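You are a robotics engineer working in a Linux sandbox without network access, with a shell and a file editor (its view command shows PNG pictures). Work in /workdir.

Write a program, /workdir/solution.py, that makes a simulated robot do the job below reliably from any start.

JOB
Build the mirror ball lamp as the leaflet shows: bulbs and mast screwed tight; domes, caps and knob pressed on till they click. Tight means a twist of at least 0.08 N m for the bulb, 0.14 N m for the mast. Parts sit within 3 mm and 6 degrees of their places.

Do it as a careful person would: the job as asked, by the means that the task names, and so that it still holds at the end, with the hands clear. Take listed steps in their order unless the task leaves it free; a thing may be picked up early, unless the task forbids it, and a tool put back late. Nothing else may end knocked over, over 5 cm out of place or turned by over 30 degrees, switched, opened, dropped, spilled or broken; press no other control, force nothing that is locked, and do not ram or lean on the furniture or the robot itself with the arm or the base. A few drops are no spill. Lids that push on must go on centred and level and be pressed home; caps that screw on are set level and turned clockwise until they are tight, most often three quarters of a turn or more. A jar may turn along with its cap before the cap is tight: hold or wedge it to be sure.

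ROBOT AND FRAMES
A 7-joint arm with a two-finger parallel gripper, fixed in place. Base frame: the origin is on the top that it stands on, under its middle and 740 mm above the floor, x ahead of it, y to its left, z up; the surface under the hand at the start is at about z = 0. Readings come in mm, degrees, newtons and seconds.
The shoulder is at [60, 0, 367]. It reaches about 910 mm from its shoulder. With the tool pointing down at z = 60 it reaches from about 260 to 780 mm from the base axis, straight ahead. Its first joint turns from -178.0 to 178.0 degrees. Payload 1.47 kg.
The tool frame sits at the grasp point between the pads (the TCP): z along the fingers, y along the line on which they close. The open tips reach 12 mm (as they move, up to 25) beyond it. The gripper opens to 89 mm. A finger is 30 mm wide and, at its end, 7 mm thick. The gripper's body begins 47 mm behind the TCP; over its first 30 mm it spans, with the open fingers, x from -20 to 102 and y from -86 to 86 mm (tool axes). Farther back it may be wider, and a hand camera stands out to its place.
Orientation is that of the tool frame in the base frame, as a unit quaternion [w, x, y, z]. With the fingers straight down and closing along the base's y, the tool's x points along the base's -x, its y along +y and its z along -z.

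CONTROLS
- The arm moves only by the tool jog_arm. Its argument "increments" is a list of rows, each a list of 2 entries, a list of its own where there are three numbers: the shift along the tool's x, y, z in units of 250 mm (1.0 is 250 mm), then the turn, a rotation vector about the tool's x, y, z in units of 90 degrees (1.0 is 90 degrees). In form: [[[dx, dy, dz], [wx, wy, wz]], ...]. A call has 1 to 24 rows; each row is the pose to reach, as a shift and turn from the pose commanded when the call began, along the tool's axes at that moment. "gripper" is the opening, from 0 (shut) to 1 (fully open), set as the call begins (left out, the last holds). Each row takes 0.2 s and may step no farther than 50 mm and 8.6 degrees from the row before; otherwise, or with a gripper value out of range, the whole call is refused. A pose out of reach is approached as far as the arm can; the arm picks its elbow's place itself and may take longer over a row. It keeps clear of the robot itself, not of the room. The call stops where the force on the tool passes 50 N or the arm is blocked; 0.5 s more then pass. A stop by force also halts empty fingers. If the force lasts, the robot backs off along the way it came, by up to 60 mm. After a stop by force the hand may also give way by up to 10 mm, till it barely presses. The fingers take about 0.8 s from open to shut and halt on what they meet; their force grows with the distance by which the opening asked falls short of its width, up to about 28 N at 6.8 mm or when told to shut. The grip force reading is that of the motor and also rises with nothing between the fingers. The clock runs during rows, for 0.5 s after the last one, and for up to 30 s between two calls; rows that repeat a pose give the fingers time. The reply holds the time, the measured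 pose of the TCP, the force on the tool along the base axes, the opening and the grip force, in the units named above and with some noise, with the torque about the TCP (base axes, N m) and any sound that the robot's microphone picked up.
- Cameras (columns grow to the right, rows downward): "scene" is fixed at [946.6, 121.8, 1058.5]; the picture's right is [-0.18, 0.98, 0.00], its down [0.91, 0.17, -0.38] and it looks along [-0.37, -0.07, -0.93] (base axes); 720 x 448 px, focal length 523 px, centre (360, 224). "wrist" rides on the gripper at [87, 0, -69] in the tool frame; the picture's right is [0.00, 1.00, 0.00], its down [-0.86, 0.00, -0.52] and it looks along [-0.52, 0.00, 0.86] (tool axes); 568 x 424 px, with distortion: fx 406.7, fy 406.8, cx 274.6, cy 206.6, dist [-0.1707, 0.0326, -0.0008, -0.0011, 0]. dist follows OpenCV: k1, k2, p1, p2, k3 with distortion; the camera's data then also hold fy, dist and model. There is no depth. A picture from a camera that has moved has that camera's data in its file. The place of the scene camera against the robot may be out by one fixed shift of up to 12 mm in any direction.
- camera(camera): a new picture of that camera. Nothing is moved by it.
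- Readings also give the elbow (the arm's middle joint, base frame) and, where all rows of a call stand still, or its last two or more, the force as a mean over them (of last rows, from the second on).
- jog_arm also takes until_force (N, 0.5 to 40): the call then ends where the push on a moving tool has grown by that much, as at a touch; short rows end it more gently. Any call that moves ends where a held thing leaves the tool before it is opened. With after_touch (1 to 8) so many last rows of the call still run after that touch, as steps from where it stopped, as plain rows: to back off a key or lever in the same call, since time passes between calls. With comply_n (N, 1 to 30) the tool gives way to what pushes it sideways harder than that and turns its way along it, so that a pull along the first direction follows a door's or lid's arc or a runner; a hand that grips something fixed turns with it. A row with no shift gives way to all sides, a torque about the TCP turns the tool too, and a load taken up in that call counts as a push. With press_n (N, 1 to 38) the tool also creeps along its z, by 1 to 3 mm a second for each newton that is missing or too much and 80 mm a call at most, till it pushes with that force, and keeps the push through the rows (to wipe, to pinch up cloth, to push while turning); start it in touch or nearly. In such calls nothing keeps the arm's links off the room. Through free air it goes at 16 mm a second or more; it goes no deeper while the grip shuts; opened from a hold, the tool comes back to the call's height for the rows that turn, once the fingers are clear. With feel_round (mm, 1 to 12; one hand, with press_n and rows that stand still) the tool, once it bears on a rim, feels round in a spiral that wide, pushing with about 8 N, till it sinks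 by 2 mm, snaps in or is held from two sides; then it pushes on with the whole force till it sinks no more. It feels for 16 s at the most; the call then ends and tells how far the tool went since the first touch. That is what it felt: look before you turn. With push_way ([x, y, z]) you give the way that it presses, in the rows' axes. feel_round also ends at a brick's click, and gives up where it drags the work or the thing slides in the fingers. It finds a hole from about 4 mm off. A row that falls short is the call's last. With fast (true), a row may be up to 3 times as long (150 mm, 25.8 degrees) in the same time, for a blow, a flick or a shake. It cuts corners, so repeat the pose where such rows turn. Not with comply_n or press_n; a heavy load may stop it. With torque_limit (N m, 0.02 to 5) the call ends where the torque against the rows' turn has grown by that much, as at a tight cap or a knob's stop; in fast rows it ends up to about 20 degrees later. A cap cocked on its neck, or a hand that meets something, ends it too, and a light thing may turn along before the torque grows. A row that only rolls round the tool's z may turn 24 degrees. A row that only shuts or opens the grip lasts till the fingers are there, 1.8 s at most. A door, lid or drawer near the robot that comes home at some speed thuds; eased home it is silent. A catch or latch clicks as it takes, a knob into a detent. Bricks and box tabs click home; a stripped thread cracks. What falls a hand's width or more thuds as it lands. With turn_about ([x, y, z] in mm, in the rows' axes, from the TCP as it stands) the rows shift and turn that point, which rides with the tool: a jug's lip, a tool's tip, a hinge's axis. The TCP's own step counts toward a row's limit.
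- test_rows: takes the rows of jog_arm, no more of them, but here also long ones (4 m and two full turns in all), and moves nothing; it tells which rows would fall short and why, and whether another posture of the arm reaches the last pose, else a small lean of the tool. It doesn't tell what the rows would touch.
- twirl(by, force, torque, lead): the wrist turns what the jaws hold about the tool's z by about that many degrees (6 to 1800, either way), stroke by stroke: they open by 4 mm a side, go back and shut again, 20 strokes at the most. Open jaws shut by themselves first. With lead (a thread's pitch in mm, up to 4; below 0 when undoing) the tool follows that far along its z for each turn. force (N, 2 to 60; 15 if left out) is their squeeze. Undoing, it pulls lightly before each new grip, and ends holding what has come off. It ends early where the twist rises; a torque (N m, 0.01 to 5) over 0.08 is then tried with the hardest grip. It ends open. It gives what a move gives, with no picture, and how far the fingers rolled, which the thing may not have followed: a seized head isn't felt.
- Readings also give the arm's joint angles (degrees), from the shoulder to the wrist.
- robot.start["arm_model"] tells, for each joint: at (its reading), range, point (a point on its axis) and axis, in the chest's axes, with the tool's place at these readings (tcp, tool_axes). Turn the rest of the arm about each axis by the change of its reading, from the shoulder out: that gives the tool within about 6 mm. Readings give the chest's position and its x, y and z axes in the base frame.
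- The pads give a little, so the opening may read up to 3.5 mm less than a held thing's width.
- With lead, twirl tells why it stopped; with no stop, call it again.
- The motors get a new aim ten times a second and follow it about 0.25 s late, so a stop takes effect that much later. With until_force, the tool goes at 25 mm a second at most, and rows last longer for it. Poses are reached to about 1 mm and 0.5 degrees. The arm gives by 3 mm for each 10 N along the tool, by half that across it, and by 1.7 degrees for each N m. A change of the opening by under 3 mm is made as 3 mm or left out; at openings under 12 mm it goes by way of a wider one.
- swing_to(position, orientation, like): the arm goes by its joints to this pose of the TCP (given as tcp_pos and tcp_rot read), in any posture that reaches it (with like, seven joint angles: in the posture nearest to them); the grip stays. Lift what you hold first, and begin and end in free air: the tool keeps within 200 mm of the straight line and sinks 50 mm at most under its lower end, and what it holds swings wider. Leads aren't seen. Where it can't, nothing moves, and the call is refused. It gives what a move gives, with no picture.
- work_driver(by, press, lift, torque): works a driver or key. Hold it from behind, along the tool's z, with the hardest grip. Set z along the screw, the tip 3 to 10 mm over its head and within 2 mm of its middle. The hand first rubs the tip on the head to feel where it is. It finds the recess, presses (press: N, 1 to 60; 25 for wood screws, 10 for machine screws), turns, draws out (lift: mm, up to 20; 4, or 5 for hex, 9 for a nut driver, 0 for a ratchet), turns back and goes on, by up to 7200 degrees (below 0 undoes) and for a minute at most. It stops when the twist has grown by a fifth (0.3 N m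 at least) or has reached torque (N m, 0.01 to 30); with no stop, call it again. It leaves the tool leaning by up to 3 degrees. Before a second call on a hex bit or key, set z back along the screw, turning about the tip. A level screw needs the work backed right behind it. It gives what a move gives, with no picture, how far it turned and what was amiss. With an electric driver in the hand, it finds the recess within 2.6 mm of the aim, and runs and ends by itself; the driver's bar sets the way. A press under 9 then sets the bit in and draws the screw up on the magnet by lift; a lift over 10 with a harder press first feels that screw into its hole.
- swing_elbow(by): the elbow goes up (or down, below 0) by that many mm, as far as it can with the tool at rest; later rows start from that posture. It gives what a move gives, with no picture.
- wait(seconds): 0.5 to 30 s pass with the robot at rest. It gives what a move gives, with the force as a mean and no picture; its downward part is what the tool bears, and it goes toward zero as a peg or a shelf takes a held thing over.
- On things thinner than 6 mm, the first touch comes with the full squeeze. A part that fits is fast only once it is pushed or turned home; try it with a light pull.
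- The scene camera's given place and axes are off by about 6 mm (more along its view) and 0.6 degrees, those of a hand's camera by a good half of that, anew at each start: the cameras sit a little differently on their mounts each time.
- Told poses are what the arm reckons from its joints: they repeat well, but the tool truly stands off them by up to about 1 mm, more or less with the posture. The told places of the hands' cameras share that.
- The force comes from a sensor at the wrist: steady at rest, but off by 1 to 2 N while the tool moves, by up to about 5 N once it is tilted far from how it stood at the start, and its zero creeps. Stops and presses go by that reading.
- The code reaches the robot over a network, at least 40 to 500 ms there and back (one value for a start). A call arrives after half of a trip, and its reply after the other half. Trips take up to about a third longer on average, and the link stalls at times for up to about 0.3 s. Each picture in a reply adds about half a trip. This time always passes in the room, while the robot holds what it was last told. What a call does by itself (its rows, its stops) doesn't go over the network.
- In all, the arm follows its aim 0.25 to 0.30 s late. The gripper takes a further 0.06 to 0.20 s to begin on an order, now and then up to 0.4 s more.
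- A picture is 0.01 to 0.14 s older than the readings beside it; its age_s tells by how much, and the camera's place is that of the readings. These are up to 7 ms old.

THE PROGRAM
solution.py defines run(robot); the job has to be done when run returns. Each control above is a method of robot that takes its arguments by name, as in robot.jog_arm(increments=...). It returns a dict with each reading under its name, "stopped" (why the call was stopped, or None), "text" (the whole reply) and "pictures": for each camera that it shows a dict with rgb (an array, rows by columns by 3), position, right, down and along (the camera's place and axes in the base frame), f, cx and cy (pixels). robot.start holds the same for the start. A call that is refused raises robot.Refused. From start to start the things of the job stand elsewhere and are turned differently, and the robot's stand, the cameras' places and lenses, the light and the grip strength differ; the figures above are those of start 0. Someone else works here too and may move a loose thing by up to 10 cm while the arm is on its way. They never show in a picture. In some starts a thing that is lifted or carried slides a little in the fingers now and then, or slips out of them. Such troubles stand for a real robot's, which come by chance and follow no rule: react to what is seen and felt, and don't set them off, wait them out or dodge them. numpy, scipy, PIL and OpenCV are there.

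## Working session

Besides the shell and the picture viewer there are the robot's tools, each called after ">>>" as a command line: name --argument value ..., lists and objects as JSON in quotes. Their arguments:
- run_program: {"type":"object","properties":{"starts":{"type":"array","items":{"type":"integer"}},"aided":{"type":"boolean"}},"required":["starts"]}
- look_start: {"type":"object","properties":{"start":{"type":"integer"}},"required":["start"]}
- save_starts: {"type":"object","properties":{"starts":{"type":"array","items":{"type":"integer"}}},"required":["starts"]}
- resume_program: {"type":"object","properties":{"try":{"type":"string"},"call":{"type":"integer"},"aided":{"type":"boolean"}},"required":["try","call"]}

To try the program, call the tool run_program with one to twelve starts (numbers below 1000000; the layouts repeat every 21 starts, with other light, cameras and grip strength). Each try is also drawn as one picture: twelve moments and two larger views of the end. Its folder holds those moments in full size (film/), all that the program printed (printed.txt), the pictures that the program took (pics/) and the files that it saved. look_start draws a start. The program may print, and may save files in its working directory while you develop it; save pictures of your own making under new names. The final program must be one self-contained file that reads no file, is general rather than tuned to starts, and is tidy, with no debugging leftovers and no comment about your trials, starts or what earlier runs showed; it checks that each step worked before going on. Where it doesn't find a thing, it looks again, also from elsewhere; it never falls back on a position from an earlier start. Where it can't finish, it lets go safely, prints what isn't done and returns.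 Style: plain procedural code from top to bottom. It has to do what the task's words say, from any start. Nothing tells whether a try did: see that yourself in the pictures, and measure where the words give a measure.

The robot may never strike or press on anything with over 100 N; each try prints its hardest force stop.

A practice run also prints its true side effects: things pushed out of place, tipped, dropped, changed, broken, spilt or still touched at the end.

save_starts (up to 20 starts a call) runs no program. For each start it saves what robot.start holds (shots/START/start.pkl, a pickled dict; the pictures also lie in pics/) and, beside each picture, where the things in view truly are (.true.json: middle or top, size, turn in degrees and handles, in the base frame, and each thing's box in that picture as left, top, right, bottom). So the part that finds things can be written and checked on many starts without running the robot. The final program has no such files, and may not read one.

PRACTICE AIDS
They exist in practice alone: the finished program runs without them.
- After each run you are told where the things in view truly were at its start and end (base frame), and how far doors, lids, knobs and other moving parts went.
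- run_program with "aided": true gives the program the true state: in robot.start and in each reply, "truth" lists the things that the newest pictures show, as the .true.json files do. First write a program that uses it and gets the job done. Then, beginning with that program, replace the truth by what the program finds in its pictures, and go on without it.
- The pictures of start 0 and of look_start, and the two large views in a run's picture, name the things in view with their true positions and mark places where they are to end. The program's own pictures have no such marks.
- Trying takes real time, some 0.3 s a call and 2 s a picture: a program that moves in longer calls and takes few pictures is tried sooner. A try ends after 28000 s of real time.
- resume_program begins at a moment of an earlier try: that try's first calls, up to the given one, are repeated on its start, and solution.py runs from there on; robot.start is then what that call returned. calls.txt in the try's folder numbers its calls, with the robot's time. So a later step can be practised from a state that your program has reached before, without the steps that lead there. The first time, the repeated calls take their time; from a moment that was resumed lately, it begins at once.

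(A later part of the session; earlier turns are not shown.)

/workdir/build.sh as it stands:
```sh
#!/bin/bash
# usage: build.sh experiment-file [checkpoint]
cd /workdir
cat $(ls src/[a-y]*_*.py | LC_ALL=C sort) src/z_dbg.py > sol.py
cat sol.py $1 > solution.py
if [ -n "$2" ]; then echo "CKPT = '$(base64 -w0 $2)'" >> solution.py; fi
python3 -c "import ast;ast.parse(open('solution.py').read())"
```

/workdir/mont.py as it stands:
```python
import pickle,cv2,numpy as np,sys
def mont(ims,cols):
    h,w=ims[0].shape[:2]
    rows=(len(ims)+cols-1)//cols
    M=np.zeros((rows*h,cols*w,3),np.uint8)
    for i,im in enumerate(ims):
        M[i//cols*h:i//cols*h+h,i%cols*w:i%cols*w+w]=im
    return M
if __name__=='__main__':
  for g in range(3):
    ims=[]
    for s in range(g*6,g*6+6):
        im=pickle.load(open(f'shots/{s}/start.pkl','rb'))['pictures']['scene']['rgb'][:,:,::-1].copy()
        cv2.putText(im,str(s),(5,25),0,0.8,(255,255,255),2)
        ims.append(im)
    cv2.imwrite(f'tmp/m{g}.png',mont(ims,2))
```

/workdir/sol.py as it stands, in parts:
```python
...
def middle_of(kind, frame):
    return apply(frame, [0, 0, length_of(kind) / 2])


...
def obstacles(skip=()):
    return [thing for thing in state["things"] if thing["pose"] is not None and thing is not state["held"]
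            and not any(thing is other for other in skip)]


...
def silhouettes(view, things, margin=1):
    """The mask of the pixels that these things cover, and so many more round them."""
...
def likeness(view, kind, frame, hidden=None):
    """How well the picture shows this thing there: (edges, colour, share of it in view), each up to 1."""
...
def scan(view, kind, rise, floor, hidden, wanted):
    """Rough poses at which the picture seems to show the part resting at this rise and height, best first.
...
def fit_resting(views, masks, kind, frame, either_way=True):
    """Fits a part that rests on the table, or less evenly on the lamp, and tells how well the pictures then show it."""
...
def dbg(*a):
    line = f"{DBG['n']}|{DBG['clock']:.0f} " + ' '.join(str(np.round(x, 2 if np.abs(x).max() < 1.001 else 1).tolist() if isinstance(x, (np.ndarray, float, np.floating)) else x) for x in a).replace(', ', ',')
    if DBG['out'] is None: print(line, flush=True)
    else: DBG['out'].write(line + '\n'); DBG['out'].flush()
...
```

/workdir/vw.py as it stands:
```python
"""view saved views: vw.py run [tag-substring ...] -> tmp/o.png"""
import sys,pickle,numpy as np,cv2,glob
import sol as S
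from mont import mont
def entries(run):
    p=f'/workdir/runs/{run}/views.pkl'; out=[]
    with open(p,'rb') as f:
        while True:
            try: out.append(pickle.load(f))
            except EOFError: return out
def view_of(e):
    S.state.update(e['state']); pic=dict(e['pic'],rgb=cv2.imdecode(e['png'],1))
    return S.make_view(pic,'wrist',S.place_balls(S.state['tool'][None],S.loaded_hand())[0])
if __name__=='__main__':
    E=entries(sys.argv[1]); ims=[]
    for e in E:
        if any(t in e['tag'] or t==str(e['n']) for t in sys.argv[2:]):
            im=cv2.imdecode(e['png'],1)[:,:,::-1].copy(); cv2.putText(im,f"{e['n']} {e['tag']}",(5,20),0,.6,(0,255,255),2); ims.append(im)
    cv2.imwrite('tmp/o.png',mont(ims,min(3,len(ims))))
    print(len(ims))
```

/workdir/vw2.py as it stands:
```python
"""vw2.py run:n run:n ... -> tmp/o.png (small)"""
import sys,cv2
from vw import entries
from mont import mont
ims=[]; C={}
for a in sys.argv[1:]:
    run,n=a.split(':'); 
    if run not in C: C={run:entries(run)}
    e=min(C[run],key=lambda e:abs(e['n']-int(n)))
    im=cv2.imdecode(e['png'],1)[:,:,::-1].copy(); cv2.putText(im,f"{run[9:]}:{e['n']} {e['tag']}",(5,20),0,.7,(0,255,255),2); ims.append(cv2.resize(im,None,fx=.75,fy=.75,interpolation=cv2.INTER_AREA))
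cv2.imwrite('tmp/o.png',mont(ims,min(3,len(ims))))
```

```bash
cd /workdir; cat src/d_pictures.py
```

```text
# ---------------------------------------------------------------- pictures

TABLE_TINT = np.array([0.19, -0.20])
# Hue (degrees in the plane of log red/green and log blue/green), its spread, and the least saturation.
HUES = {"red": (-3, 28, 0.25), "orange": (-48, 17, 0.5), "yellow": (-82, 17, 0.36), "green": (-145, 40, 0.18),
        "blue": (120, 32, 0.24), "purple": (62, 28, 0.3), "tan": (-52, 24, 0.17), "pale": (-75, 36, 0.1)}


def ramp(value, low, high):
    return np.clip((value - low) / (high - low), 0, 1)


def told_camera(picture):
    axes = np.column_stack([picture["right"], picture["down"], picture["along"]])
    return pose(picture["position"], Rotation.from_matrix(axes).as_matrix())


def log_tints(picture):
    """Per pixel: log brightness, log red/green and log blue/green."""
    logs = np.log(cv2.GaussianBlur(picture["rgb"].astype(np.float32), (0, 0), 0.8) + 4)
    return np.dstack([logs.mean(axis=2), logs[..., 0] - logs[..., 1], logs[..., 2] - logs[..., 1]])


def colour_cast(pictures):
    """How far a camera's colours are off, judged by the table, which is the commonest warm colour."""
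    tints = np.vstack([log_tints(picture)[::2, ::2].reshape(-1, 3) for picture in pictures])
    warm = tints[(tints[:, 0] > 3.8) & (tints[:, 0] < 5.35) & (tints[:, 1] - tints[:, 2] > 0.22), 1:]
    counts, reds, blues = np.histogram2d(*warm.T, bins=60, range=[[-0.3, 0.9], [-0.9, 0.3]])
    i, j = np.unravel_index(cv2.GaussianBlur(counts, (0, 0), 1.5).argmax(), counts.shape)
    return np.median(warm[np.hypot(warm[:, 0] - reds[i], warm[:, 1] - blues[j]) < 0.1], axis=0) - TABLE_TINT


def make_view(picture, camera, balls):
    """A picture made ready for matching. Pixels that the given balls (the robot) cover are marked as hidden."""
    view = dict(pose=told_camera(picture), hidden=np.zeros(picture["rgb"].shape[:2], bool), dist=picture.get("dist", np.zeros(5)),
                lens=np.array([[picture["f"], 0, picture["cx"]], [0, picture.get("fy", picture["f"]), picture["cy"]],
                               [0, 0, 1.0]]))
    if camera == "wrist":
        view["tool"] = view["pose"] @ inverse(state["told_mount"])
        view["pose"] = view["tool"] @ state["camera_mount"]
    light, red, blue = np.moveaxis(log_tints(picture) - np.r_[0, state["cast"][camera]].astype(np.float32), 2, 0)
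    hue, saturation = np.degrees(np.arctan2(blue, red)), np.hypot(red, blue)
    warmth = (red * TABLE_TINT[0] + blue * TABLE_TINT[1]) / (TABLE_TINT @ TABLE_TINT)
    colours = {name: ramp(np.abs((hue - middle + 180) % 360 - 180), spread * 1.2, spread * 0.7)
               * ramp(saturation, least * 0.7, least * 1.2) * ramp(light, 2.2, 2.8)
               for name, (middle, spread, least) in HUES.items()}
    colours["grey"] = ramp(warmth, 0.75, 0.4) * ramp(saturation, 0.45, 0.3) * ramp(light, 2.9, 3.5)
    colours["table"] = ramp(np.hypot(red - TABLE_TINT[0], blue - TABLE_TINT[1]), 0.16, 0.1) * ramp(light, 3.0, 3.4)
    colours["paper"] = ramp(warmth, 1.0, 0.75) * ramp(saturation, 0.4, 0.3) * ramp(light, 4.1, 4.6)
    tan = np.maximum(colours.pop("tan"), colours.pop("pale") * ramp(light, 5.1, 5.3)) * ramp(saturation, 0.7, 0.55) + 1e-4
    around = cv2.blur(light * tan, (121, 121)) / cv2.blur(tan, (121, 121))
    colours["wood"] = tan * ramp(light - around, 0.04, 0.18)
    colours["hole"] = ramp(cv2.morphologyEx(light, cv2.MORPH_BLACKHAT, np.ones((27, 27))), 0.08, 0.3)
    view["colours"] = {name: colour.astype(np.float16) for name, colour in colours.items()}

    logs = np.log(cv2.GaussianBlur(picture["rgb"].astype(np.float32), (0, 0), 0.7) + 40)
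    view["shades"] = logs @ np.array([[0.33, 0.34, 0.33], [1.6, -1.6, 0], [0.8, 0.8, -1.6]], np.float32).T
    dx, dy = (cv2.Sobel(view["shades"], cv2.CV_32F, *order, scale=1 / 8) for order in ((1, 0), (0, 1)))
    xx, xy, yy = (cv2.GaussianBlur((a * b).sum(axis=2), (0, 0), 0.9) for a, b in ((dx, dx), (dx, dy), (dy, dy)))
    view["noise"] = np.sqrt(np.median((xx + yy)[light > 3.8])) if (light > 3.8).any() else 0.01
    view["grain"] = np.dstack([xx - yy, 2 * xy]) / (xx + yy + 0.02 ** 2 + (2 * view["noise"]) ** 2)[..., None]
    view["hidden"] = cover(view, balls)
    return view


def project(view, points):
    """Pixels of these points. Those behind the camera or far off to its side land outside the picture."""
    local = (np.asarray(points, float) - view["pose"][:3, 3]) @ view["pose"][:3, :3]
    depth = np.maximum(local[..., 2], 1e-3)
    x, y = local[..., 0] / depth, local[..., 1] / depth
    k1, k2, p1, p2, k3 = view["dist"]
    square = np.minimum(x * x + y * y, 2.0)
    radial = 1 + square * (k1 + square * (k2 + square * k3))
    bent = np.stack([x * radial + 2 * p1 * x * y + p2 * (square + 2 * x * x),
                     y * radial + 2 * p2 * x * y + p1 * (square + 2 * y * y)], axis=-1)
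    return np.clip(bent * view["lens"].diagonal()[:2] + view["lens"][:2, 2], -5000, 5000)


def pixel_size(view, point):
    return np.linalg.norm(point - view["pose"][:3, 3], axis=-1) / view["lens"][0, 0]


def cover(view, balls):
    """The mask of the pixels that these balls cover."""
    mask = np.zeros(view["hidden"].shape, np.uint8)
    depths = (balls[:, :3] - view["pose"][:3, 3]) @ view["pose"][:3, 2]
    for pixel, radius, depth in zip(project(view, balls[:, :3]), balls[:, 3], depths):
        if depth > 3 * radius:
            cv2.circle(mask, (round(pixel[0]), round(pixel[1])), round(radius * view["lens"][0, 0] / depth + 2), 1, -1)
    return mask.astype(bool)


def sample(image, pixels):
    """The nearest pixels' values; those of the border outside the picture."""
    columns, rows = np.moveaxis(np.rint(pixels).astype(int), -1, 0)
    return image[np.clip(rows, 0, image.shape[0] - 1), np.clip(columns, 0, image.shape[1] - 1)].astype(np.float32)


def shown(view, pixels, hidden=None):
    height, width = view["hidden"].shape
    inside = (pixels[..., 0] > 2) & (pixels[..., 0] < width - 3) & (pixels[..., 1] > 2) & (pixels[..., 1] < height - 3)
    return inside & (sample(view["hidden"] if hidden is None else hidden, pixels) == 0)


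# ---------------------------------------------------------------- what things look like

LAMP_CIRCLES = [(31.15, PLATE_TOP), (25.1, PLATE_TOP), (11.15, SOCKET_TOP), (7, SOCKET_TOP - 0.7)]


def circle(middle, radius, count):
    angles = np.arange(count) * 2 * np.pi / count
    spokes = np.column_stack([np.cos(angles), np.sin(angles), np.zeros(count)])
    return np.asarray(middle, float) + radius * spokes, np.cross(UP, spokes)


def polygon(corners, spacing):
    points, tangents = [], []
    for a, b in zip(np.array(corners, float), np.roll(corners, -1, axis=0)):
        count = int(np.linalg.norm(b - a) / spacing)
        points.append(a + (np.arange(count)[:, None] + 0.5) / count * (b - a))
        tangents.append(np.tile(unit(b - a), (count, 1)))
    return np.vstack(points), np.vstack(tangents)


def block(middle, half, top, foot=0.0):
    """Points along the upper and lower edges of a box."""
    corners = np.array([(-1, -1), (1, -1), (1, 1), (-1, 1)]) * half + middle
    return np.vstack([polygon(np.c_[corners, [height] * 4], 24)[0] for height in (foot, top)]
                     + [np.c_[corners, [height] * 4] for height in (foot, top)])


def pieces_of(kind):
    """Convex pieces that make up a thing, each as points in the thing's frame."""
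    if kind == "lamp":
        return [block((0, 0), PLATE_HALF, PLATE_TOP)] + [
            np.vstack([circle((*spot, height), radius, 12)[0] for height in (PLATE_TOP, top)])
            for spot, radius, top in LAMP_POSTS]
    if kind == "rack":
        return [block((RACK_MIDDLE, 0), RACK_HALF, RACK_TOP)]
    if kind == "leaflet":
        top = np.linspace((-LEAFLET_HALF_WIDTH, LEAFLET_BACK, LEAFLET_TOP), (LEAFLET_HALF_WIDTH, LEAFLET_BACK, LEAFLET_TOP), 20)
        return [np.vstack([block((0, 90), (LEAFLET_HALF_WIDTH, 90), 0), top])]
    if kind == "stand":
        return [block(STAND_MIDDLE, STAND_HALF, 100, 60)] + [
            np.vstack([circle((0, 0, height), radius, 24)[0] for height in heights])
            for radius, heights in ((102, (0, 60)), (70, (100, 300)))]
    rings = [circle((0, 0, height), radius, 20)[0] for radius, height in PARTS[kind]["outline"]]
    return [np.vstack(pair) for pair in zip(rings, rings[1:])]


def silhouettes(view, things, margin=1):
    """The mask of the pixels that these things cover, and so many more round them."""
    mask = np.zeros(view["hidden"].shape, np.uint8)
    for thing in things:
        for piece in pieces_of(thing["kind"]):
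            points = apply(thing["pose"], piece)
            points = points[(points - view["pose"][:3, 3]) @ view["pose"][:3, 2] > 15]
            if len(points) > 2:
                cv2.fillConvexPoly(mask, cv2.convexHull(np.rint(project(view, points)).astype(np.int32)), 1)
    return cv2.dilate(mask, np.ones((2 * margin + 1,) * 2)) > 0


@functools.cache
def part_edges(kind, slant, distance, spacing):
    """The edges that a part shows, in its own frame: points, tangents and points just inside.

    The eye is on the side of x, at this distance from the part's middle and this angle from its axis.
    """
    part, eye = PARTS[kind], turn([0, 1, 0], slant) @ UP * distance + UP * length_of(kind) / 2
    profile = np.array([(0, 0)] + part["outline"] + [(0, length_of(kind))], float)
    steps = np.diff(profile, axis=0)
    normals = unit(steps[:, ::-1] * [1, -1])
    distance = max(eye[0], 1e-6)
    rows = []  # radius, height, angle, tangent (outward, round, up), normal (outward, up)
    for i, (radius, height) in enumerate(profile[1:-1]):
        before, after = normals[i], normals[i + 1]
        if before[0] * after[1] - before[1] * after[0] > 0:
            count = int(2 * np.pi * radius / spacing) + 1
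            angles = np.arange(count) * 2 * np.pi / count
            faces = [n[0] * (distance * np.cos(angles) - radius) + n[1] * (eye[2] - height) > 0 for n in (before, after)]
            keep = faces[0] | faces[1] if before @ after < 0.5 else faces[0] ^ faces[1]
            rows += [(radius, height, angle, 0, 1, 0, *unit(before + after)) for angle in angles[keep]]
    for start, step, normal in zip(profile, steps, normals):
        if normal[0] > 0.2:
            cosine = (start[0] - normal[1] * (eye[2] - start[1]) / normal[0]) / distance
            count = round(np.hypot(*step) / spacing) if abs(cosine) < 1 else 0
            rows += [(*(start + step * (k + 0.5) / count), side * np.arccos(cosine), -normal[1], 0, normal[0], *normal)
                     for k in range(count) for side in (-1, 1)]
    radius, height, angle, t_out, t_round, t_up, n_out, n_up = np.array(rows).T[..., None]
    spokes = np.hstack([np.cos(angle), np.sin(angle), 0 * angle])
    points, tangents = radius * spokes + height * UP, t_out * spokes + t_round * np.cross(UP, spokes) + t_up * UP
    inner = points - (0.22 * radius + 1) * (n_out * spokes + n_up * UP)
    path = points[:, None] + unit(eye - points)[:, None] * np.array([2, 4, 7, 11, 16, 23, 32, 45])[:, None]
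    keep = (np.hypot(path[..., 0], path[..., 1]) > radius_of(kind, path[..., 2]) - 0.8).all(axis=1)
    points, tangents = points[keep], tangents[keep]
    hole = (part.get("mouth"), 0) if eye[2] < 0 else part.get("bore") if eye[2] > length_of(kind) else None
    if hole and hole[0]:
        rim, rim_tangents = circle([0, 0, hole[1]], hole[0], int(2 * np.pi * hole[0] / spacing) + 4)
        top = rim + (eye - rim) * (length_of(kind) - hole[1]) / (eye[2] - hole[1]) * (hole[1] > 0)
        keep = np.hypot(top[:, 0], top[:, 1]) < radius_of(kind) - 1
        points, tangents = np.vstack([points, rim[keep]]), np.vstack([tangents, rim_tangents[keep]])
    return points, tangents, inner


def edges_of(kind, frame, view, spacing):
    """In the base frame: edge points, their tangents, and points that should have the thing's colour."""
    if kind == "lamp":
        lines = [circle((x, y, height), radius, int(6.3 * radius / spacing)) for x, y in SOCKETS.values()
                 for radius, height in LAMP_CIRCLES]
        inner = np.zeros((0, 3))
    elif kind == "rack":
        corners = np.array([(-1, -1), (1, -1), (1, 1), (-1, 1)]) * RACK_HALF + [RACK_MIDDLE, 0]
        lines = [polygon(np.c_[corners, [RACK_TOP] * 4], spacing * 2)]
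        lines += [circle((x, y, RACK_TOP), 7.6, int(60 / spacing)) for x, y in RACK_HOLES]
        inner = (lines[0][0] - [RACK_MIDDLE, 0, 0]) * [0.95, 0.7, 1] + [RACK_MIDDLE, 0, 0]
    elif kind == "leaflet":
        half, middle = LEAFLET_HALF_WIDTH, np.array([0, LEAFLET_BACK, LEAFLET_TOP]) / 2
        lines = [polygon([(-half, 0, 0), (half, 0, 0), (half, *middle[1:] * 2), (-half, *middle[1:] * 2)], spacing * 3)]
        inner = (lines[0][0] - middle) * 0.96 + middle
    else:
        x, y, z = (view["pose"][:3, 3] - middle_of(kind, frame)) @ frame[:3, :3]
        side = max(math.hypot(x, y), 1e-9)
        slant, distance = math.degrees(math.atan2(side, z)), math.hypot(side, z)
        points, tangents, inner = part_edges(kind, 2 * round(slant / 2), 1.07 ** round(math.log(distance, 1.07)), spacing)
        frame = frame @ pose([0, 0, 0], [[x / side, -y / side, 0], [y / side, x / side, 0], [0, 0, 1]])
        lines = [(points, tangents)]
    points, tangents = (np.vstack(column) for column in zip(*lines))
    return apply(frame, points), tangents @ frame[:3, :3].T, apply(frame, inner)


def colour_map(view, kind):
    return view["colours"][PARTS[kind]["colour"] if kind in PARTS else "wood" if kind == "rack" else "paper"]


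def edge_pixels(view, points, tangents):
    pixels = project(view, points)
    along = unit(project(view, points + 0.3 * tangents) - pixels)
    return pixels, np.column_stack([along[:, 1], -along[:, 0]])


def doubled(normals):
    """Directions with their angles doubled, as the grain map holds them."""
    return np.column_stack([normals[:, 0] ** 2 - normals[:, 1] ** 2, 2 * normals[:, 0] * normals[:, 1]])


# ---------------------------------------------------------------- fitting a pose to the edges

def edge_offsets(view, points, tangents, reach, hidden=None):
    """For the visible points: the point, its normal in the picture, the pixels to the nearest clear edge, a weight."""
    pixels, normals = edge_pixels(view, points, tangents)
    seen = shown(view, pixels, hidden)
    points, pixels, normals = points[seen], pixels[seen], normals[seen]
    if not len(points):
        return points, normals, np.zeros(0), np.zeros(0)
    steps = np.arange(-reach - 1.5, reach + 1.6, 0.25)
    lines = (pixels[:, None] + normals[:, None] * steps[:, None]).astype(np.float32)
    shades = cv2.remap(view["shades"], lines[..., 0], lines[..., 1], cv2.INTER_LINEAR, borderMode=cv2.BORDER_REPLICATE)
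    slope, steps = np.linalg.norm(shades[:, 4:] - shades[:, :-4], axis=2), steps[2:-2]
    peaks = (slope >= np.roll(slope, 1, axis=1)) & (slope >= np.roll(slope, -1, axis=1)) & (np.abs(steps) <= reach)
    best = (np.sqrt(slope) * peaks * np.exp(-0.5 * (steps / reach) ** 2)).argmax(axis=1)
    strength = (slope * peaks)[np.arange(len(best)), best]
    share = np.clip(slope - 0.7 * strength[:, None], 0, None) * (np.abs(steps - steps[best, None]) < 1.1)
    offsets = (share * steps).sum(axis=1) / (share.sum(axis=1) + 1e-9)
    facing = ramp((sample(view["grain"], pixels + normals * offsets[:, None]) * doubled(normals)).sum(axis=1), 0, 0.6)
    return points, normals, offsets, facing * ramp(strength, 1.5 * view["noise"], 1.5 * view["noise"] + 0.04)


def likeness(view, kind, frame, hidden=None):
    """How well the picture shows this thing there: (edges, colour, share of it in view), each up to 1."""
    points, tangents, inner = edges_of(kind, frame, view, 1.5)
    _, _, offsets, weights = edge_offsets(view, points, tangents, 2.5, hidden)
    if len(offsets) < 8:
        return 0.0, 0.0, 0.0
    slack = 0.8 + 0.3 / pixel_size(view, frame[:3, 3])
    inner = project(view, inner)
    inner = inner[shown(view, inner, hidden)]
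    return (np.mean(weights * np.exp(-0.5 * (offsets / slack) ** 2)),
            sample(colour_map(view, kind), inner).mean() if len(inner) else 1.0, len(offsets) / len(points))


def ring_offsets(view, frame, reach, hidden):
    """The same for the middle lines of the lamp's coloured rings, which can be told from much farther off."""
    rows = []
    for colour, spot in SOCKETS.items():
        points, tangents = circle((*spot, PLATE_TOP), 28.15, 60)
        points = apply(frame, points)
        pixels, normals = edge_pixels(view, points, tangents @ frame[:3, :3].T)
        seen = shown(view, pixels, hidden)
        half_band = 2.85 / pixel_size(view, points[0])
        steps = np.linspace(-1, 1, 41) * (reach + half_band + 1)
        band = sample(view["colours"][colour], pixels[seen, None] + normals[seen, None] * steps[:, None])
        width = band.sum(axis=1) * (steps[1] - steps[0]) / (2 * half_band)
        rows.append((points[seen], normals[seen], band @ steps / (band.sum(axis=1) + 1e-6),
                     ramp(width, 0.3, 0.7) * ramp(width, 2.0, 1.6)))
    return [np.concatenate(column) for column in zip(*rows)]


def offsets_of(view, kind, frame, reach, hidden=None):
    if kind == "lamp" and reach > 3:
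        return ring_offsets(view, frame, reach, hidden)
    return edge_offsets(view, *edges_of(kind, frame, view, 1.5)[:2], reach, hidden)


def nudged(frame, twist):
    """The frame shifted (mm) and turned (degrees) in its own axes."""
    return frame @ pose(twist[:3], turn_matrix(twist[3:]))


def edge_motion(view, points, normals, frame):
    """The pixels by which the edge points move along their normals for each unit of a twist in this frame."""
    axes = frame[:3, :3].T[:, None]
    moves = np.concatenate([axes + 0 * points, np.radians(np.cross(axes, points - frame[:3, 3]))])
    return ((project(view, points + 0.1 * moves) - project(view, points)) * normals).sum(axis=2).T / 0.1


def robust_step(motion, offsets, weights, reach, moved, spread):
    """The change of the unknowns that brings the model onto the edges, held back by how far they may stray."""
    step, prior = np.zeros(len(spread)), np.diag(1 / np.square(spread))
    for scale in (reach, reach / 2, reach / 3, reach / 4):
        trust = weights / (1 + ((offsets - motion @ step) / scale) ** 2) ** 2 * 0.5
        step = np.linalg.solve(motion.T @ (motion * trust[:, None]) + prior,
                               motion.T @ (offsets * trust) - prior @ moved)
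    return step


def fit_pose(views, kind, frame, spread, pivot=None, reach=4, masks=None):
    """The pose near frame that fits the pictures. spread: how far it may stray, in the axes of pivot."""
    if pivot is None:
        pivot = pose(middle_of(kind, frame) if kind in PARTS else frame[:3, 3])
    local, moved = inverse(pivot) @ frame, np.zeros(6)
    for reach in (reach, 0.7 * reach + 0.6, 0.4 * reach + 1.2, 2, 2):
        rows = []
        for view, hidden in zip(views, masks or [None] * len(views)):
            points, normals, offsets, weights = offsets_of(view, kind, frame, reach, hidden)
            rows.append((edge_motion(view, points, normals, shifted(pivot, pivot[:3, :3] @ moved[:3])), offsets, weights))
        moved += robust_step(*(np.concatenate(column) for column in zip(*rows)), reach, moved, spread)
        frame = nudged(pivot, moved) @ local
    return frame


def calibrate(views, lamp):
    """Corrects the place of the hand's camera on its mount, from pictures of the lamp. Gives the lamp's pose."""
    spread = np.array([4, 4, 4, 0.6, 0.6, 0.6, 10, 10, 1, 0.15, 0.15, 4])
    first_mount, first_lamp, moved = state["camera_mount"], lamp, np.zeros(12)
    for reach in (14, 12, 9, 6, 4, 2.5, 2, 2):
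        rows = []
        for view in views:
            points, normals, offsets, weights = offsets_of(view, "lamp", lamp, reach)
            motion = [-edge_motion(view, points, normals, view["pose"]), edge_motion(view, points, normals, lamp)]
            rows.append((np.hstack(motion), offsets, weights))
        moved += robust_step(*(np.concatenate(column) for column in zip(*rows)), reach, moved, spread)
        state["camera_mount"], lamp = nudged(first_mount, moved[:6]), nudged(first_lamp, moved[6:])
        for view in views:
            view["pose"] = view["tool"] @ state["camera_mount"]
    return lamp
```

```bash
cd /workdir; ./build.sh empty.py; export PYTHONPATH=.:$PYTHONPATH; python3 vw2.py 037_start10:748 037_start10:750 037_start10:781 037_start10:822 037_start4:2335 037_start4:2339
```

```text
(no output)
```

View /workdir/tmp/o.png

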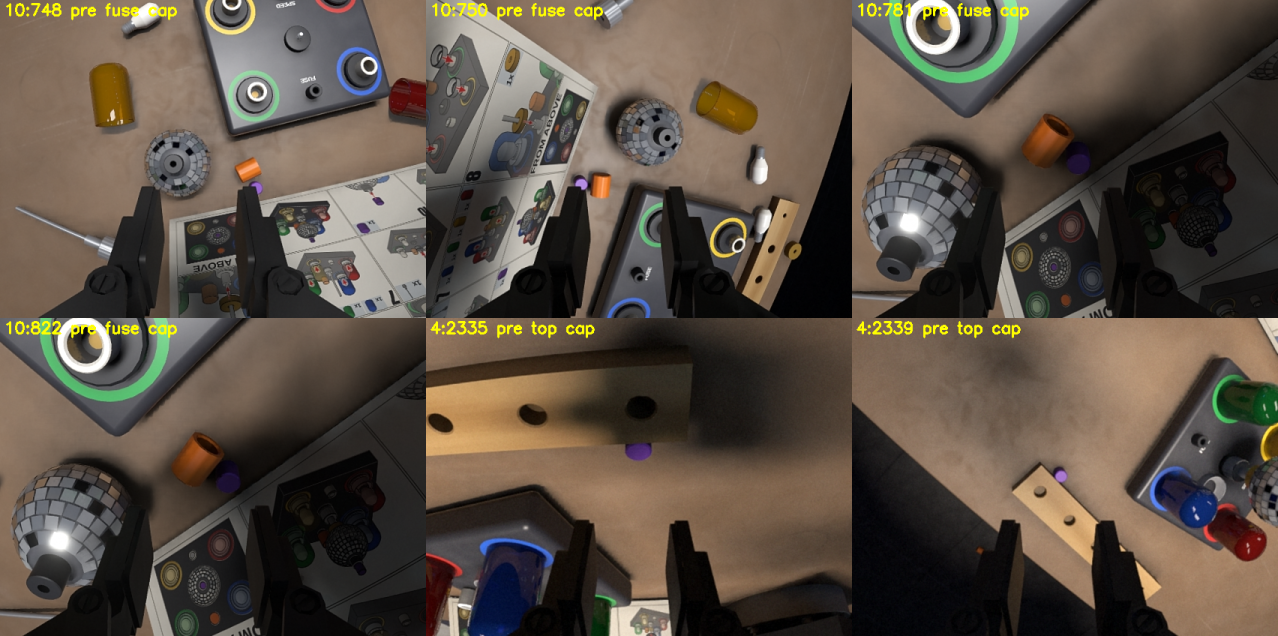

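```bash
cd /workdir; export PYTHONPATH=.:$PYTHONPATH; cat > tmp/d1.py <<'E'
import sol as S, numpy as np, cv2
from vw import entries, view_of
E=entries('037_start10')
es=[e for e in E if e['n'] in (748,750)]
views=[view_of(e) for e in es]
tr=[t for t in es[-1]['truth'] if t['name'] in('fuse cap','tip cap')]
print(tr)
kind='fuse cap'
known=S.obstacles()
print([(t['kind'],t['pose'][:3,3].round()) for t in known if t['kind']=='top cap'])
masks=[v['hidden']|S.silhouettes(v,known+[S.STAND],2) for v in views]
for v,m in zip(views,masks):
    for rise in (90,0,-90):
        for s,f in S.scan(v,kind,rise,0,m,lambda s:np.ones(len(s),bool)):
            fr,sc=S.fit_resting(views,masks,kind,f)
            print(rise,round(s,2),S.middle_of(kind,f).round(),S.middle_of(kind,fr).round(),round(sc,2),[np.round(S.likeness(v,kind,fr,m),2) for v,m in zip(views,masks)])
ims=[]
for e,m in zip(es,masks):
    im=cv2.imdecode(e['png'],1)[:,:,::-1].copy(); im[m]=im[m]//2+[100,0,0]; ims.append(im)
cv2.imwrite('tmp/o.png',np.hstack(ims))
E
python3 tmp/d1.py
```

```text
[{'name': 'fuse cap', 'centre': [485.0, -358.0, 12.0], 'size': [24.0, 24.0, 27.0], 'yaw': -124.0, 'tilt': 90, 'foot_top_z': [-4.0, 28.0]}]
[('top cap', array([ 493., -356.,    0.]))]
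90 1.07 [ 482. -359.   13.] [ 483. -359.   13.] 0.37 [array([0.5 , 0.96, 0.64]), array([0.2 , 0.92, 0.7 ])]
90 0.62 [ 486. -347.   13.] [ 487. -347.   13.] 0.14 [array([0.29, 0.59, 0.57]), array([0.23, 0.18, 0.38])]
0 1.16 [ 481. -357.   12.] [ 483. -356.   12.] 0.59 [array([0.59, 0.82, 0.84]), array([0.34, 0.77, 0.67])]
-90 0.88 [ 481. -357.   13.] [ 480. -357.   13.] 0.33 [array([0.44, 0.9 , 0.66]), array([0.21, 0.83, 0.77])]
90 0.65 [ 480. -356.   13.] [ 478. -356.   13.] 0.32 [array([0.42, 0.8 , 0.65]), array([0.12, 0.75, 0.75])]
0 0.86 [ 481. -361.   12.] [ 485. -359.   12.] 0.61 [array([0.84, 0.98, 0.63]), array([0.8 , 1.  , 0.64])]
0 0.65 [ 473. -348.   12.] [ 477. -348.   12.] 0.12 [array([0.14, 0.4 , 0.89]), array([0.36, 0.18, 0.76])]
-90 0.7 [ 480. -356.   13.] [ 480. -357.   13.] 0.35 [array([0.45, 0.9 , 0.66]), array([0.2 , 0.83, 0.77])]
```

```bash
cd /workdir; cat > tmp/st.py <<'E'
import glob,re,collections
R=collections.defaultdict(list)
for d in sorted(glob.glob('runs/03[0-7]_start*')+glob.glob('runs/02[5-9]_start*')):
    try: L=open(d+'/dbg.txt').read().splitlines()
    except OSError: continue
    started=False; last={}
    for l in L:
        if '=====' in l: started=True
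        m=re.search(r' assign (.*) \[(.*)\]',l)
        if m and started:
            s=[float(x) for x in m[2].split(',') if x]
            last[m[1]]=s[0] if s else 0
        m=re.search(r' refit (.*?) \[.*score ([\d.]+) of ([\d.]+) err (.*)',l)
        if m and m[1] in last:
            s=last.pop(m[1])
            if abs(min(s,.75)-float(m[3]))<.011:
                R[m[1].split()[-1] if 'dome' in m[1] else m[1]].append((s,float(m[2])))
for k,v in R.items():
    print(k,' '.join(f'{a:.2f}>{b:.1f}'.replace('0.','.') for a,b in sorted(v)))
E
python3 tmp/st.py
```

```text
dome .21>.1 .25>.1 .38>.1 .40>.4 .42>.5 .44>.5 .45>.6 .45>.7 .46>.6 .46>.6 .47>.1 .47>.6 .47>.6 .47>.6 .49>.8 .51>.2 .52>.6 .53>.6 .54>.6 .56>.8 .57>.8 .58>.0 .58>.6 .58>.9 .59>.8 .59>.9 .61>.8 .62>.8 .66>.7 .67>.9 .68>.9 .69>.7 .72>.8
ball .52>.4 .57>.2 .58>.2 .58>.2 .58>.3 .59>.2 .59>.3 .59>.4 .59>.4 .60>.2 .60>.4 .60>.4 .60>.5 .61>.2 .61>.5 .62>.4 .62>.5 .63>.5 .63>.6 .64>.6 .66>.5 .66>.5
bulb .38>.0 .38>.1 .39>.1 .40>.1 .41>.5 .42>.3 .42>.6 .43>.1 .43>.3 .43>.4 .43>.6 .44>.2 .46>.3 .47>.4 .70>.8 .72>.8 .73>.7 .75>.8 .75>.9 .76>.8 .78>.9 .79>.5 .79>.7 .79>.8 .79>.8 .79>.9 .80>.6 .80>.8 .80>.9 .81>.9 .82>.8 .82>.9 .83>.9 .83>.9 .83>.9 .84>.9 .84>.9 .85>.8 .85>.8 .85>.9 .85>.9 .86>.8 .87>.6 .87>.9 .87>.9 .88>.8 .89>.9 .91>.8
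mast .39>.1 .41>.4 .43>.3 .47>.4 .50>.8 .51>.6 .51>.7 .51>.8 .51>.8 .52>.5 .52>.8 .55>.8 .58>.6 .59>.8 .59>.8 .59>.8 .60>.6 .61>.8 .62>.8 .62>.9 .63>.6 .64>.8 .65>.6 .65>.6 .67>.5 .67>.6 .67>.6 .67>.6 .67>.6 .68>.6 .68>.6 .68>.6 .68>.6 .68>.6 .68>.6 .68>.6 .68>.6 .69>.6 .76>.7
reflector .42>.4 .44>.4 .47>.1 .48>.2 .48>.2 .48>.2 .49>.1 .49>.2 .49>.2 .50>.1 .50>.2 .50>.2 .50>.2 .50>.2 .50>.2 .51>.1 .51>.1 .51>.1 .51>.2 .51>.2 .51>.2 .51>.2 .52>.1 .60>.6 .62>.0 .65>.1 .65>.5 .67>.6 .67>.8 .68>.1 .68>.6 .69>.1 .69>.6 .70>.8 .73>.4 .73>.6 .74>.5 .76>.8 .77>.7 .78>.9 .79>.6 .81>.4 .83>.5 .84>.8 .89>.8 .92>.7
fuse cap .27>.1 .27>.1 .29>.1 .30>.1 .31>.0 .31>.1 .31>.2 .32>.1 .33>.1 .35>.3 .36>.1 .43>.0 .44>.3 .45>.0 .45>.1 .46>.0 .46>.1 .46>.4 .51>.2 .52>.2 .52>.3 .53>.1 .56>.1 .72>.7 .73>.7 .74>.8 .77>.0 .77>.8 .85>.8 .86>.9 .87>.9 .87>.9 .88>.9
knob .40>.2 .46>.1 .47>.4 .48>.1 .48>.3 .48>.3 .48>.4 .53>.1 .53>.5 .54>.4 .63>.3 .65>.2 .65>.8 .68>.1 .79>.8 .87>.8 .88>.8 .93>.8 .94>.9
collar .50>.5 .52>.5 .54>.6 .54>.6 .55>.6 .57>.6 .57>.6 .59>.6 .61>.6 .62>.0 .62>.0 .62>.5 .62>.7 .64>.6 .66>.7 .69>.8 .70>.8 .73>.6 .74>.8 .74>.8 .76>.9 .78>.8 .91>.7 .93>.8 .93>.9 .94>.8 .94>.9
fuse .39>.4 .43>.0 .43>.0 .43>.3 .44>.1 .44>.1 .46>.3 .47>.1 .47>.3 .47>.3 .49>.0 .49>.1 .49>.3 .49>.3 .49>.3 .49>.3 .49>.3 .50>.0 .50>.3 .51>.1 .51>.4 .51>.6 .51>.7 .52>.0 .52>.1 .52>.8 .53>.1 .53>.4 .53>.7 .54>.1 .54>.2 .54>.5 .54>.7 .54>.7 .55>.6 .55>.6 .55>.8 .56>.0 .56>.1 .56>.6 .56>.7 .56>.7 .56>.8 .57>.6 .57>.6 .57>.8 .57>.8 .57>.8 .58>.6 .58>.6 .58>.6 .58>.7 .59>.7 .59>.7 .59>.8 .61>.5 .61>.7 .61>.7 .61>.7 .61>.7 .62>.4 .62>.7 .62>.7 .63>.0 .63>.5 .63>.7 .63>.7 .63>.7 .63>.8 .64>.7 .64>.8 .64>.8 .65>.1 .65>.8 .66>.7 .66>.7 .66>.8 .66>.8 .67>.0 .67>.8 .67>.8 .68>.6 .68>.7 .68>.7 .69>.2 .69>.7 .71>.2 .71>.7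 .71>.8 .72>.1 .74>.1 .74>.8 .75>.3 .76>.1 .76>.1 .80>.0 .80>.0
top cap .72>.3 .72>.3 .73>.3 .75>.3 .76>.3 .76>.3 .76>.3 .76>.3 .77>.3 .77>.3 .77>.3 .78>.3 .78>.3 .80>.3 .80>.3 .80>.3 .81>.3 .82>.3 .92>.9 .95>.3 .95>.8 .97>.9
```

```bash
cd /workdir; grep -n "def tip_depth" -A48 src/c_arm.py | head -80; cat exp.py | head -40; cat smoke2.py
```

```text
92:def tip_depth(width):
93-    """How far the finger tips reach beyond the TCP at this opening."""
94-    return np.sqrt(55 ** 2 - (width / 2 - 9) ** 2) - 29.9
95-
96-
97-def hand_balls(width):
98-    """Balls (x, y, z, radius) that fill the gripper at this opening, in the tool frame."""
99-    tip, half = tip_depth(width), width / 2
100-    finger = [(x, half + 3.7, tip - 3.7, 3.9) for x in (-11.5, -6, 0, 6, 11.5)]
101-    finger += [(x, half + 4.2, tip - 11, 4.6) for x in (-11, -4, 4, 11)]
102-    finger += [(x, half + 6.5, tip - depth, 7) for x in (-9, 0, 9) for depth in (21, 32)]
103-    finger += [(x, half + 9, tip - 47, 11) for x in (-5, 5)]
104-    finger += [(0, half + 22, tip - 60, 11), (0, half + 31, tip - 78, 12), (0, half / 2 + 38, -82, 12)]
105-    body = [(0, y, -68, 23) for y in (9, 30)] + [(x, y, -95, 25) for x in (-5, 5) for y in (10, 28)]
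106-    body += [(0, 13, -127, 37), (0, 44, -166, 13)] + [(-44, 7, z, 14) for z in (-92, -112)]
107-    one_side = np.array(finger + body, float)
108-    camera = [(92, 0, -79, 20), (68, 0, -100, 11), (50, 0, -113, 11)]
109-    return np.vstack([one_side, one_side * [1, -1, 1, 1], camera])
110-
111-
112-def place_balls(frames, balls):
113-    """Balls given in a frame, for many poses of that frame."""
114-    centres = np.einsum("nab,kb->nka", frames[:, :3, :3], balls[:, :3]) + frames[:, None, :3, 3]
115-    return np.concatenate([centres, np.broadcast_to(balls[:, 3:], (len(frames), len(balls), 1))], axis=2)
116-
117-
118-def arm_balls(joints):
119-    frames, balls = link_frames(joints), state["link_balls"]
120-    return np.concatenate([place_balls(frames[:, link - 1], balls[balls[:, 0] == link, 1:]) for link in (3, 4, 5, 6)], 1)
121-
122-
real_run = run
def run(robot):
    global Counting, dbg_restore
    robot = Counting(robot); dbg_restore(robot); note(robot.start)
    ball = loose('ball')[0]
    places = places_on_table(ball, -10)
    plan = plan_grasp(ball, places, LIFT)
    dbg('exp', plan_text(plan))
    take(robot, plan)
    put_down(robot, plan['places'])
    lose(ball)
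    start = note(robot.wait(seconds=3))
    robot.start = start
    Counting = lambda r: r
    dbg_restore = lambda r: True
    real_run(robot)
"""Kinematic dry run with parts in fallen poses."""
import sys
args=sys.argv[1:]; sys.argv=sys.argv[:1]
exec(open('smoke.py').read().replace("S.refit=S.refit_rack=lambda v,t:True","S.refit=S.refit_rack=lambda v,t,*a:True"))
S.dbg=lambda *a: d(*a) if a[0] in('TROUBLE','rearrange','=====') else None
S.look_at=lambda *a:None
def rf(v,t,*a):
    t['pose']=S.shifted(t['pose'],S.UP*(S.resting_pose(t['kind'],(0,0),90-S.angle_between(t['pose'][:3,2],S.UP),0)-t['pose'])[2,3]); return True
S.refit=rf
class Stuck(Exception): pass
def lose(t): raise Stuck()
S.lose=lose
n=int(args[0]); rng=np.random.default_rng(int(args[1]))
CASES=[('fuse',0),('fuse',90),('knob',0),('knob',-90),('fuse cap',0),('fuse cap',-90),('reflector',0),('reflector',-90),('mast',90),('collar',0),('ball',0),('ball',-28),('ball',-28),('ball',55),('ball',55),('top cap',0),('top cap',-90),('red dome',-90)]
for kind,rise in CASES:
    if args[2:] and kind not in args[2:]: continue
    known=setup(n); t0=time.time()
    for t in known: t.update(near=None,doubts=0,ends_known=True,racked=t['kind']=='fuse')
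    r=Fake(); S.note(r.rep()); S.state['swung']=False
    for k,spot in S.STEPS:
        if k==kind: break
        t=S.loose(k)[0]; t.update(seat=S.pose([*spot,S.PARTS[k]['way'][2]]),racked=False); S.set_lamp(S.state['lamp']['pose'])
    for t in S.loose(kind)[1:]: S.state['things'][:]=[x for x in S.state['things'] if x is not t]
    t=S.loose(kind)[0]; t['racked']=False
    t['pose']=S.resting_pose(kind,S.free_spots(t)[1],rise,rng.uniform(0,360))
    print('##',kind,rise,flush=True)
    try: ok=S.do_step(r,kind,spot)
    except Stuck: ok='stuck'
    print('   ->',ok,round(time.time()-t0),flush=True)
```

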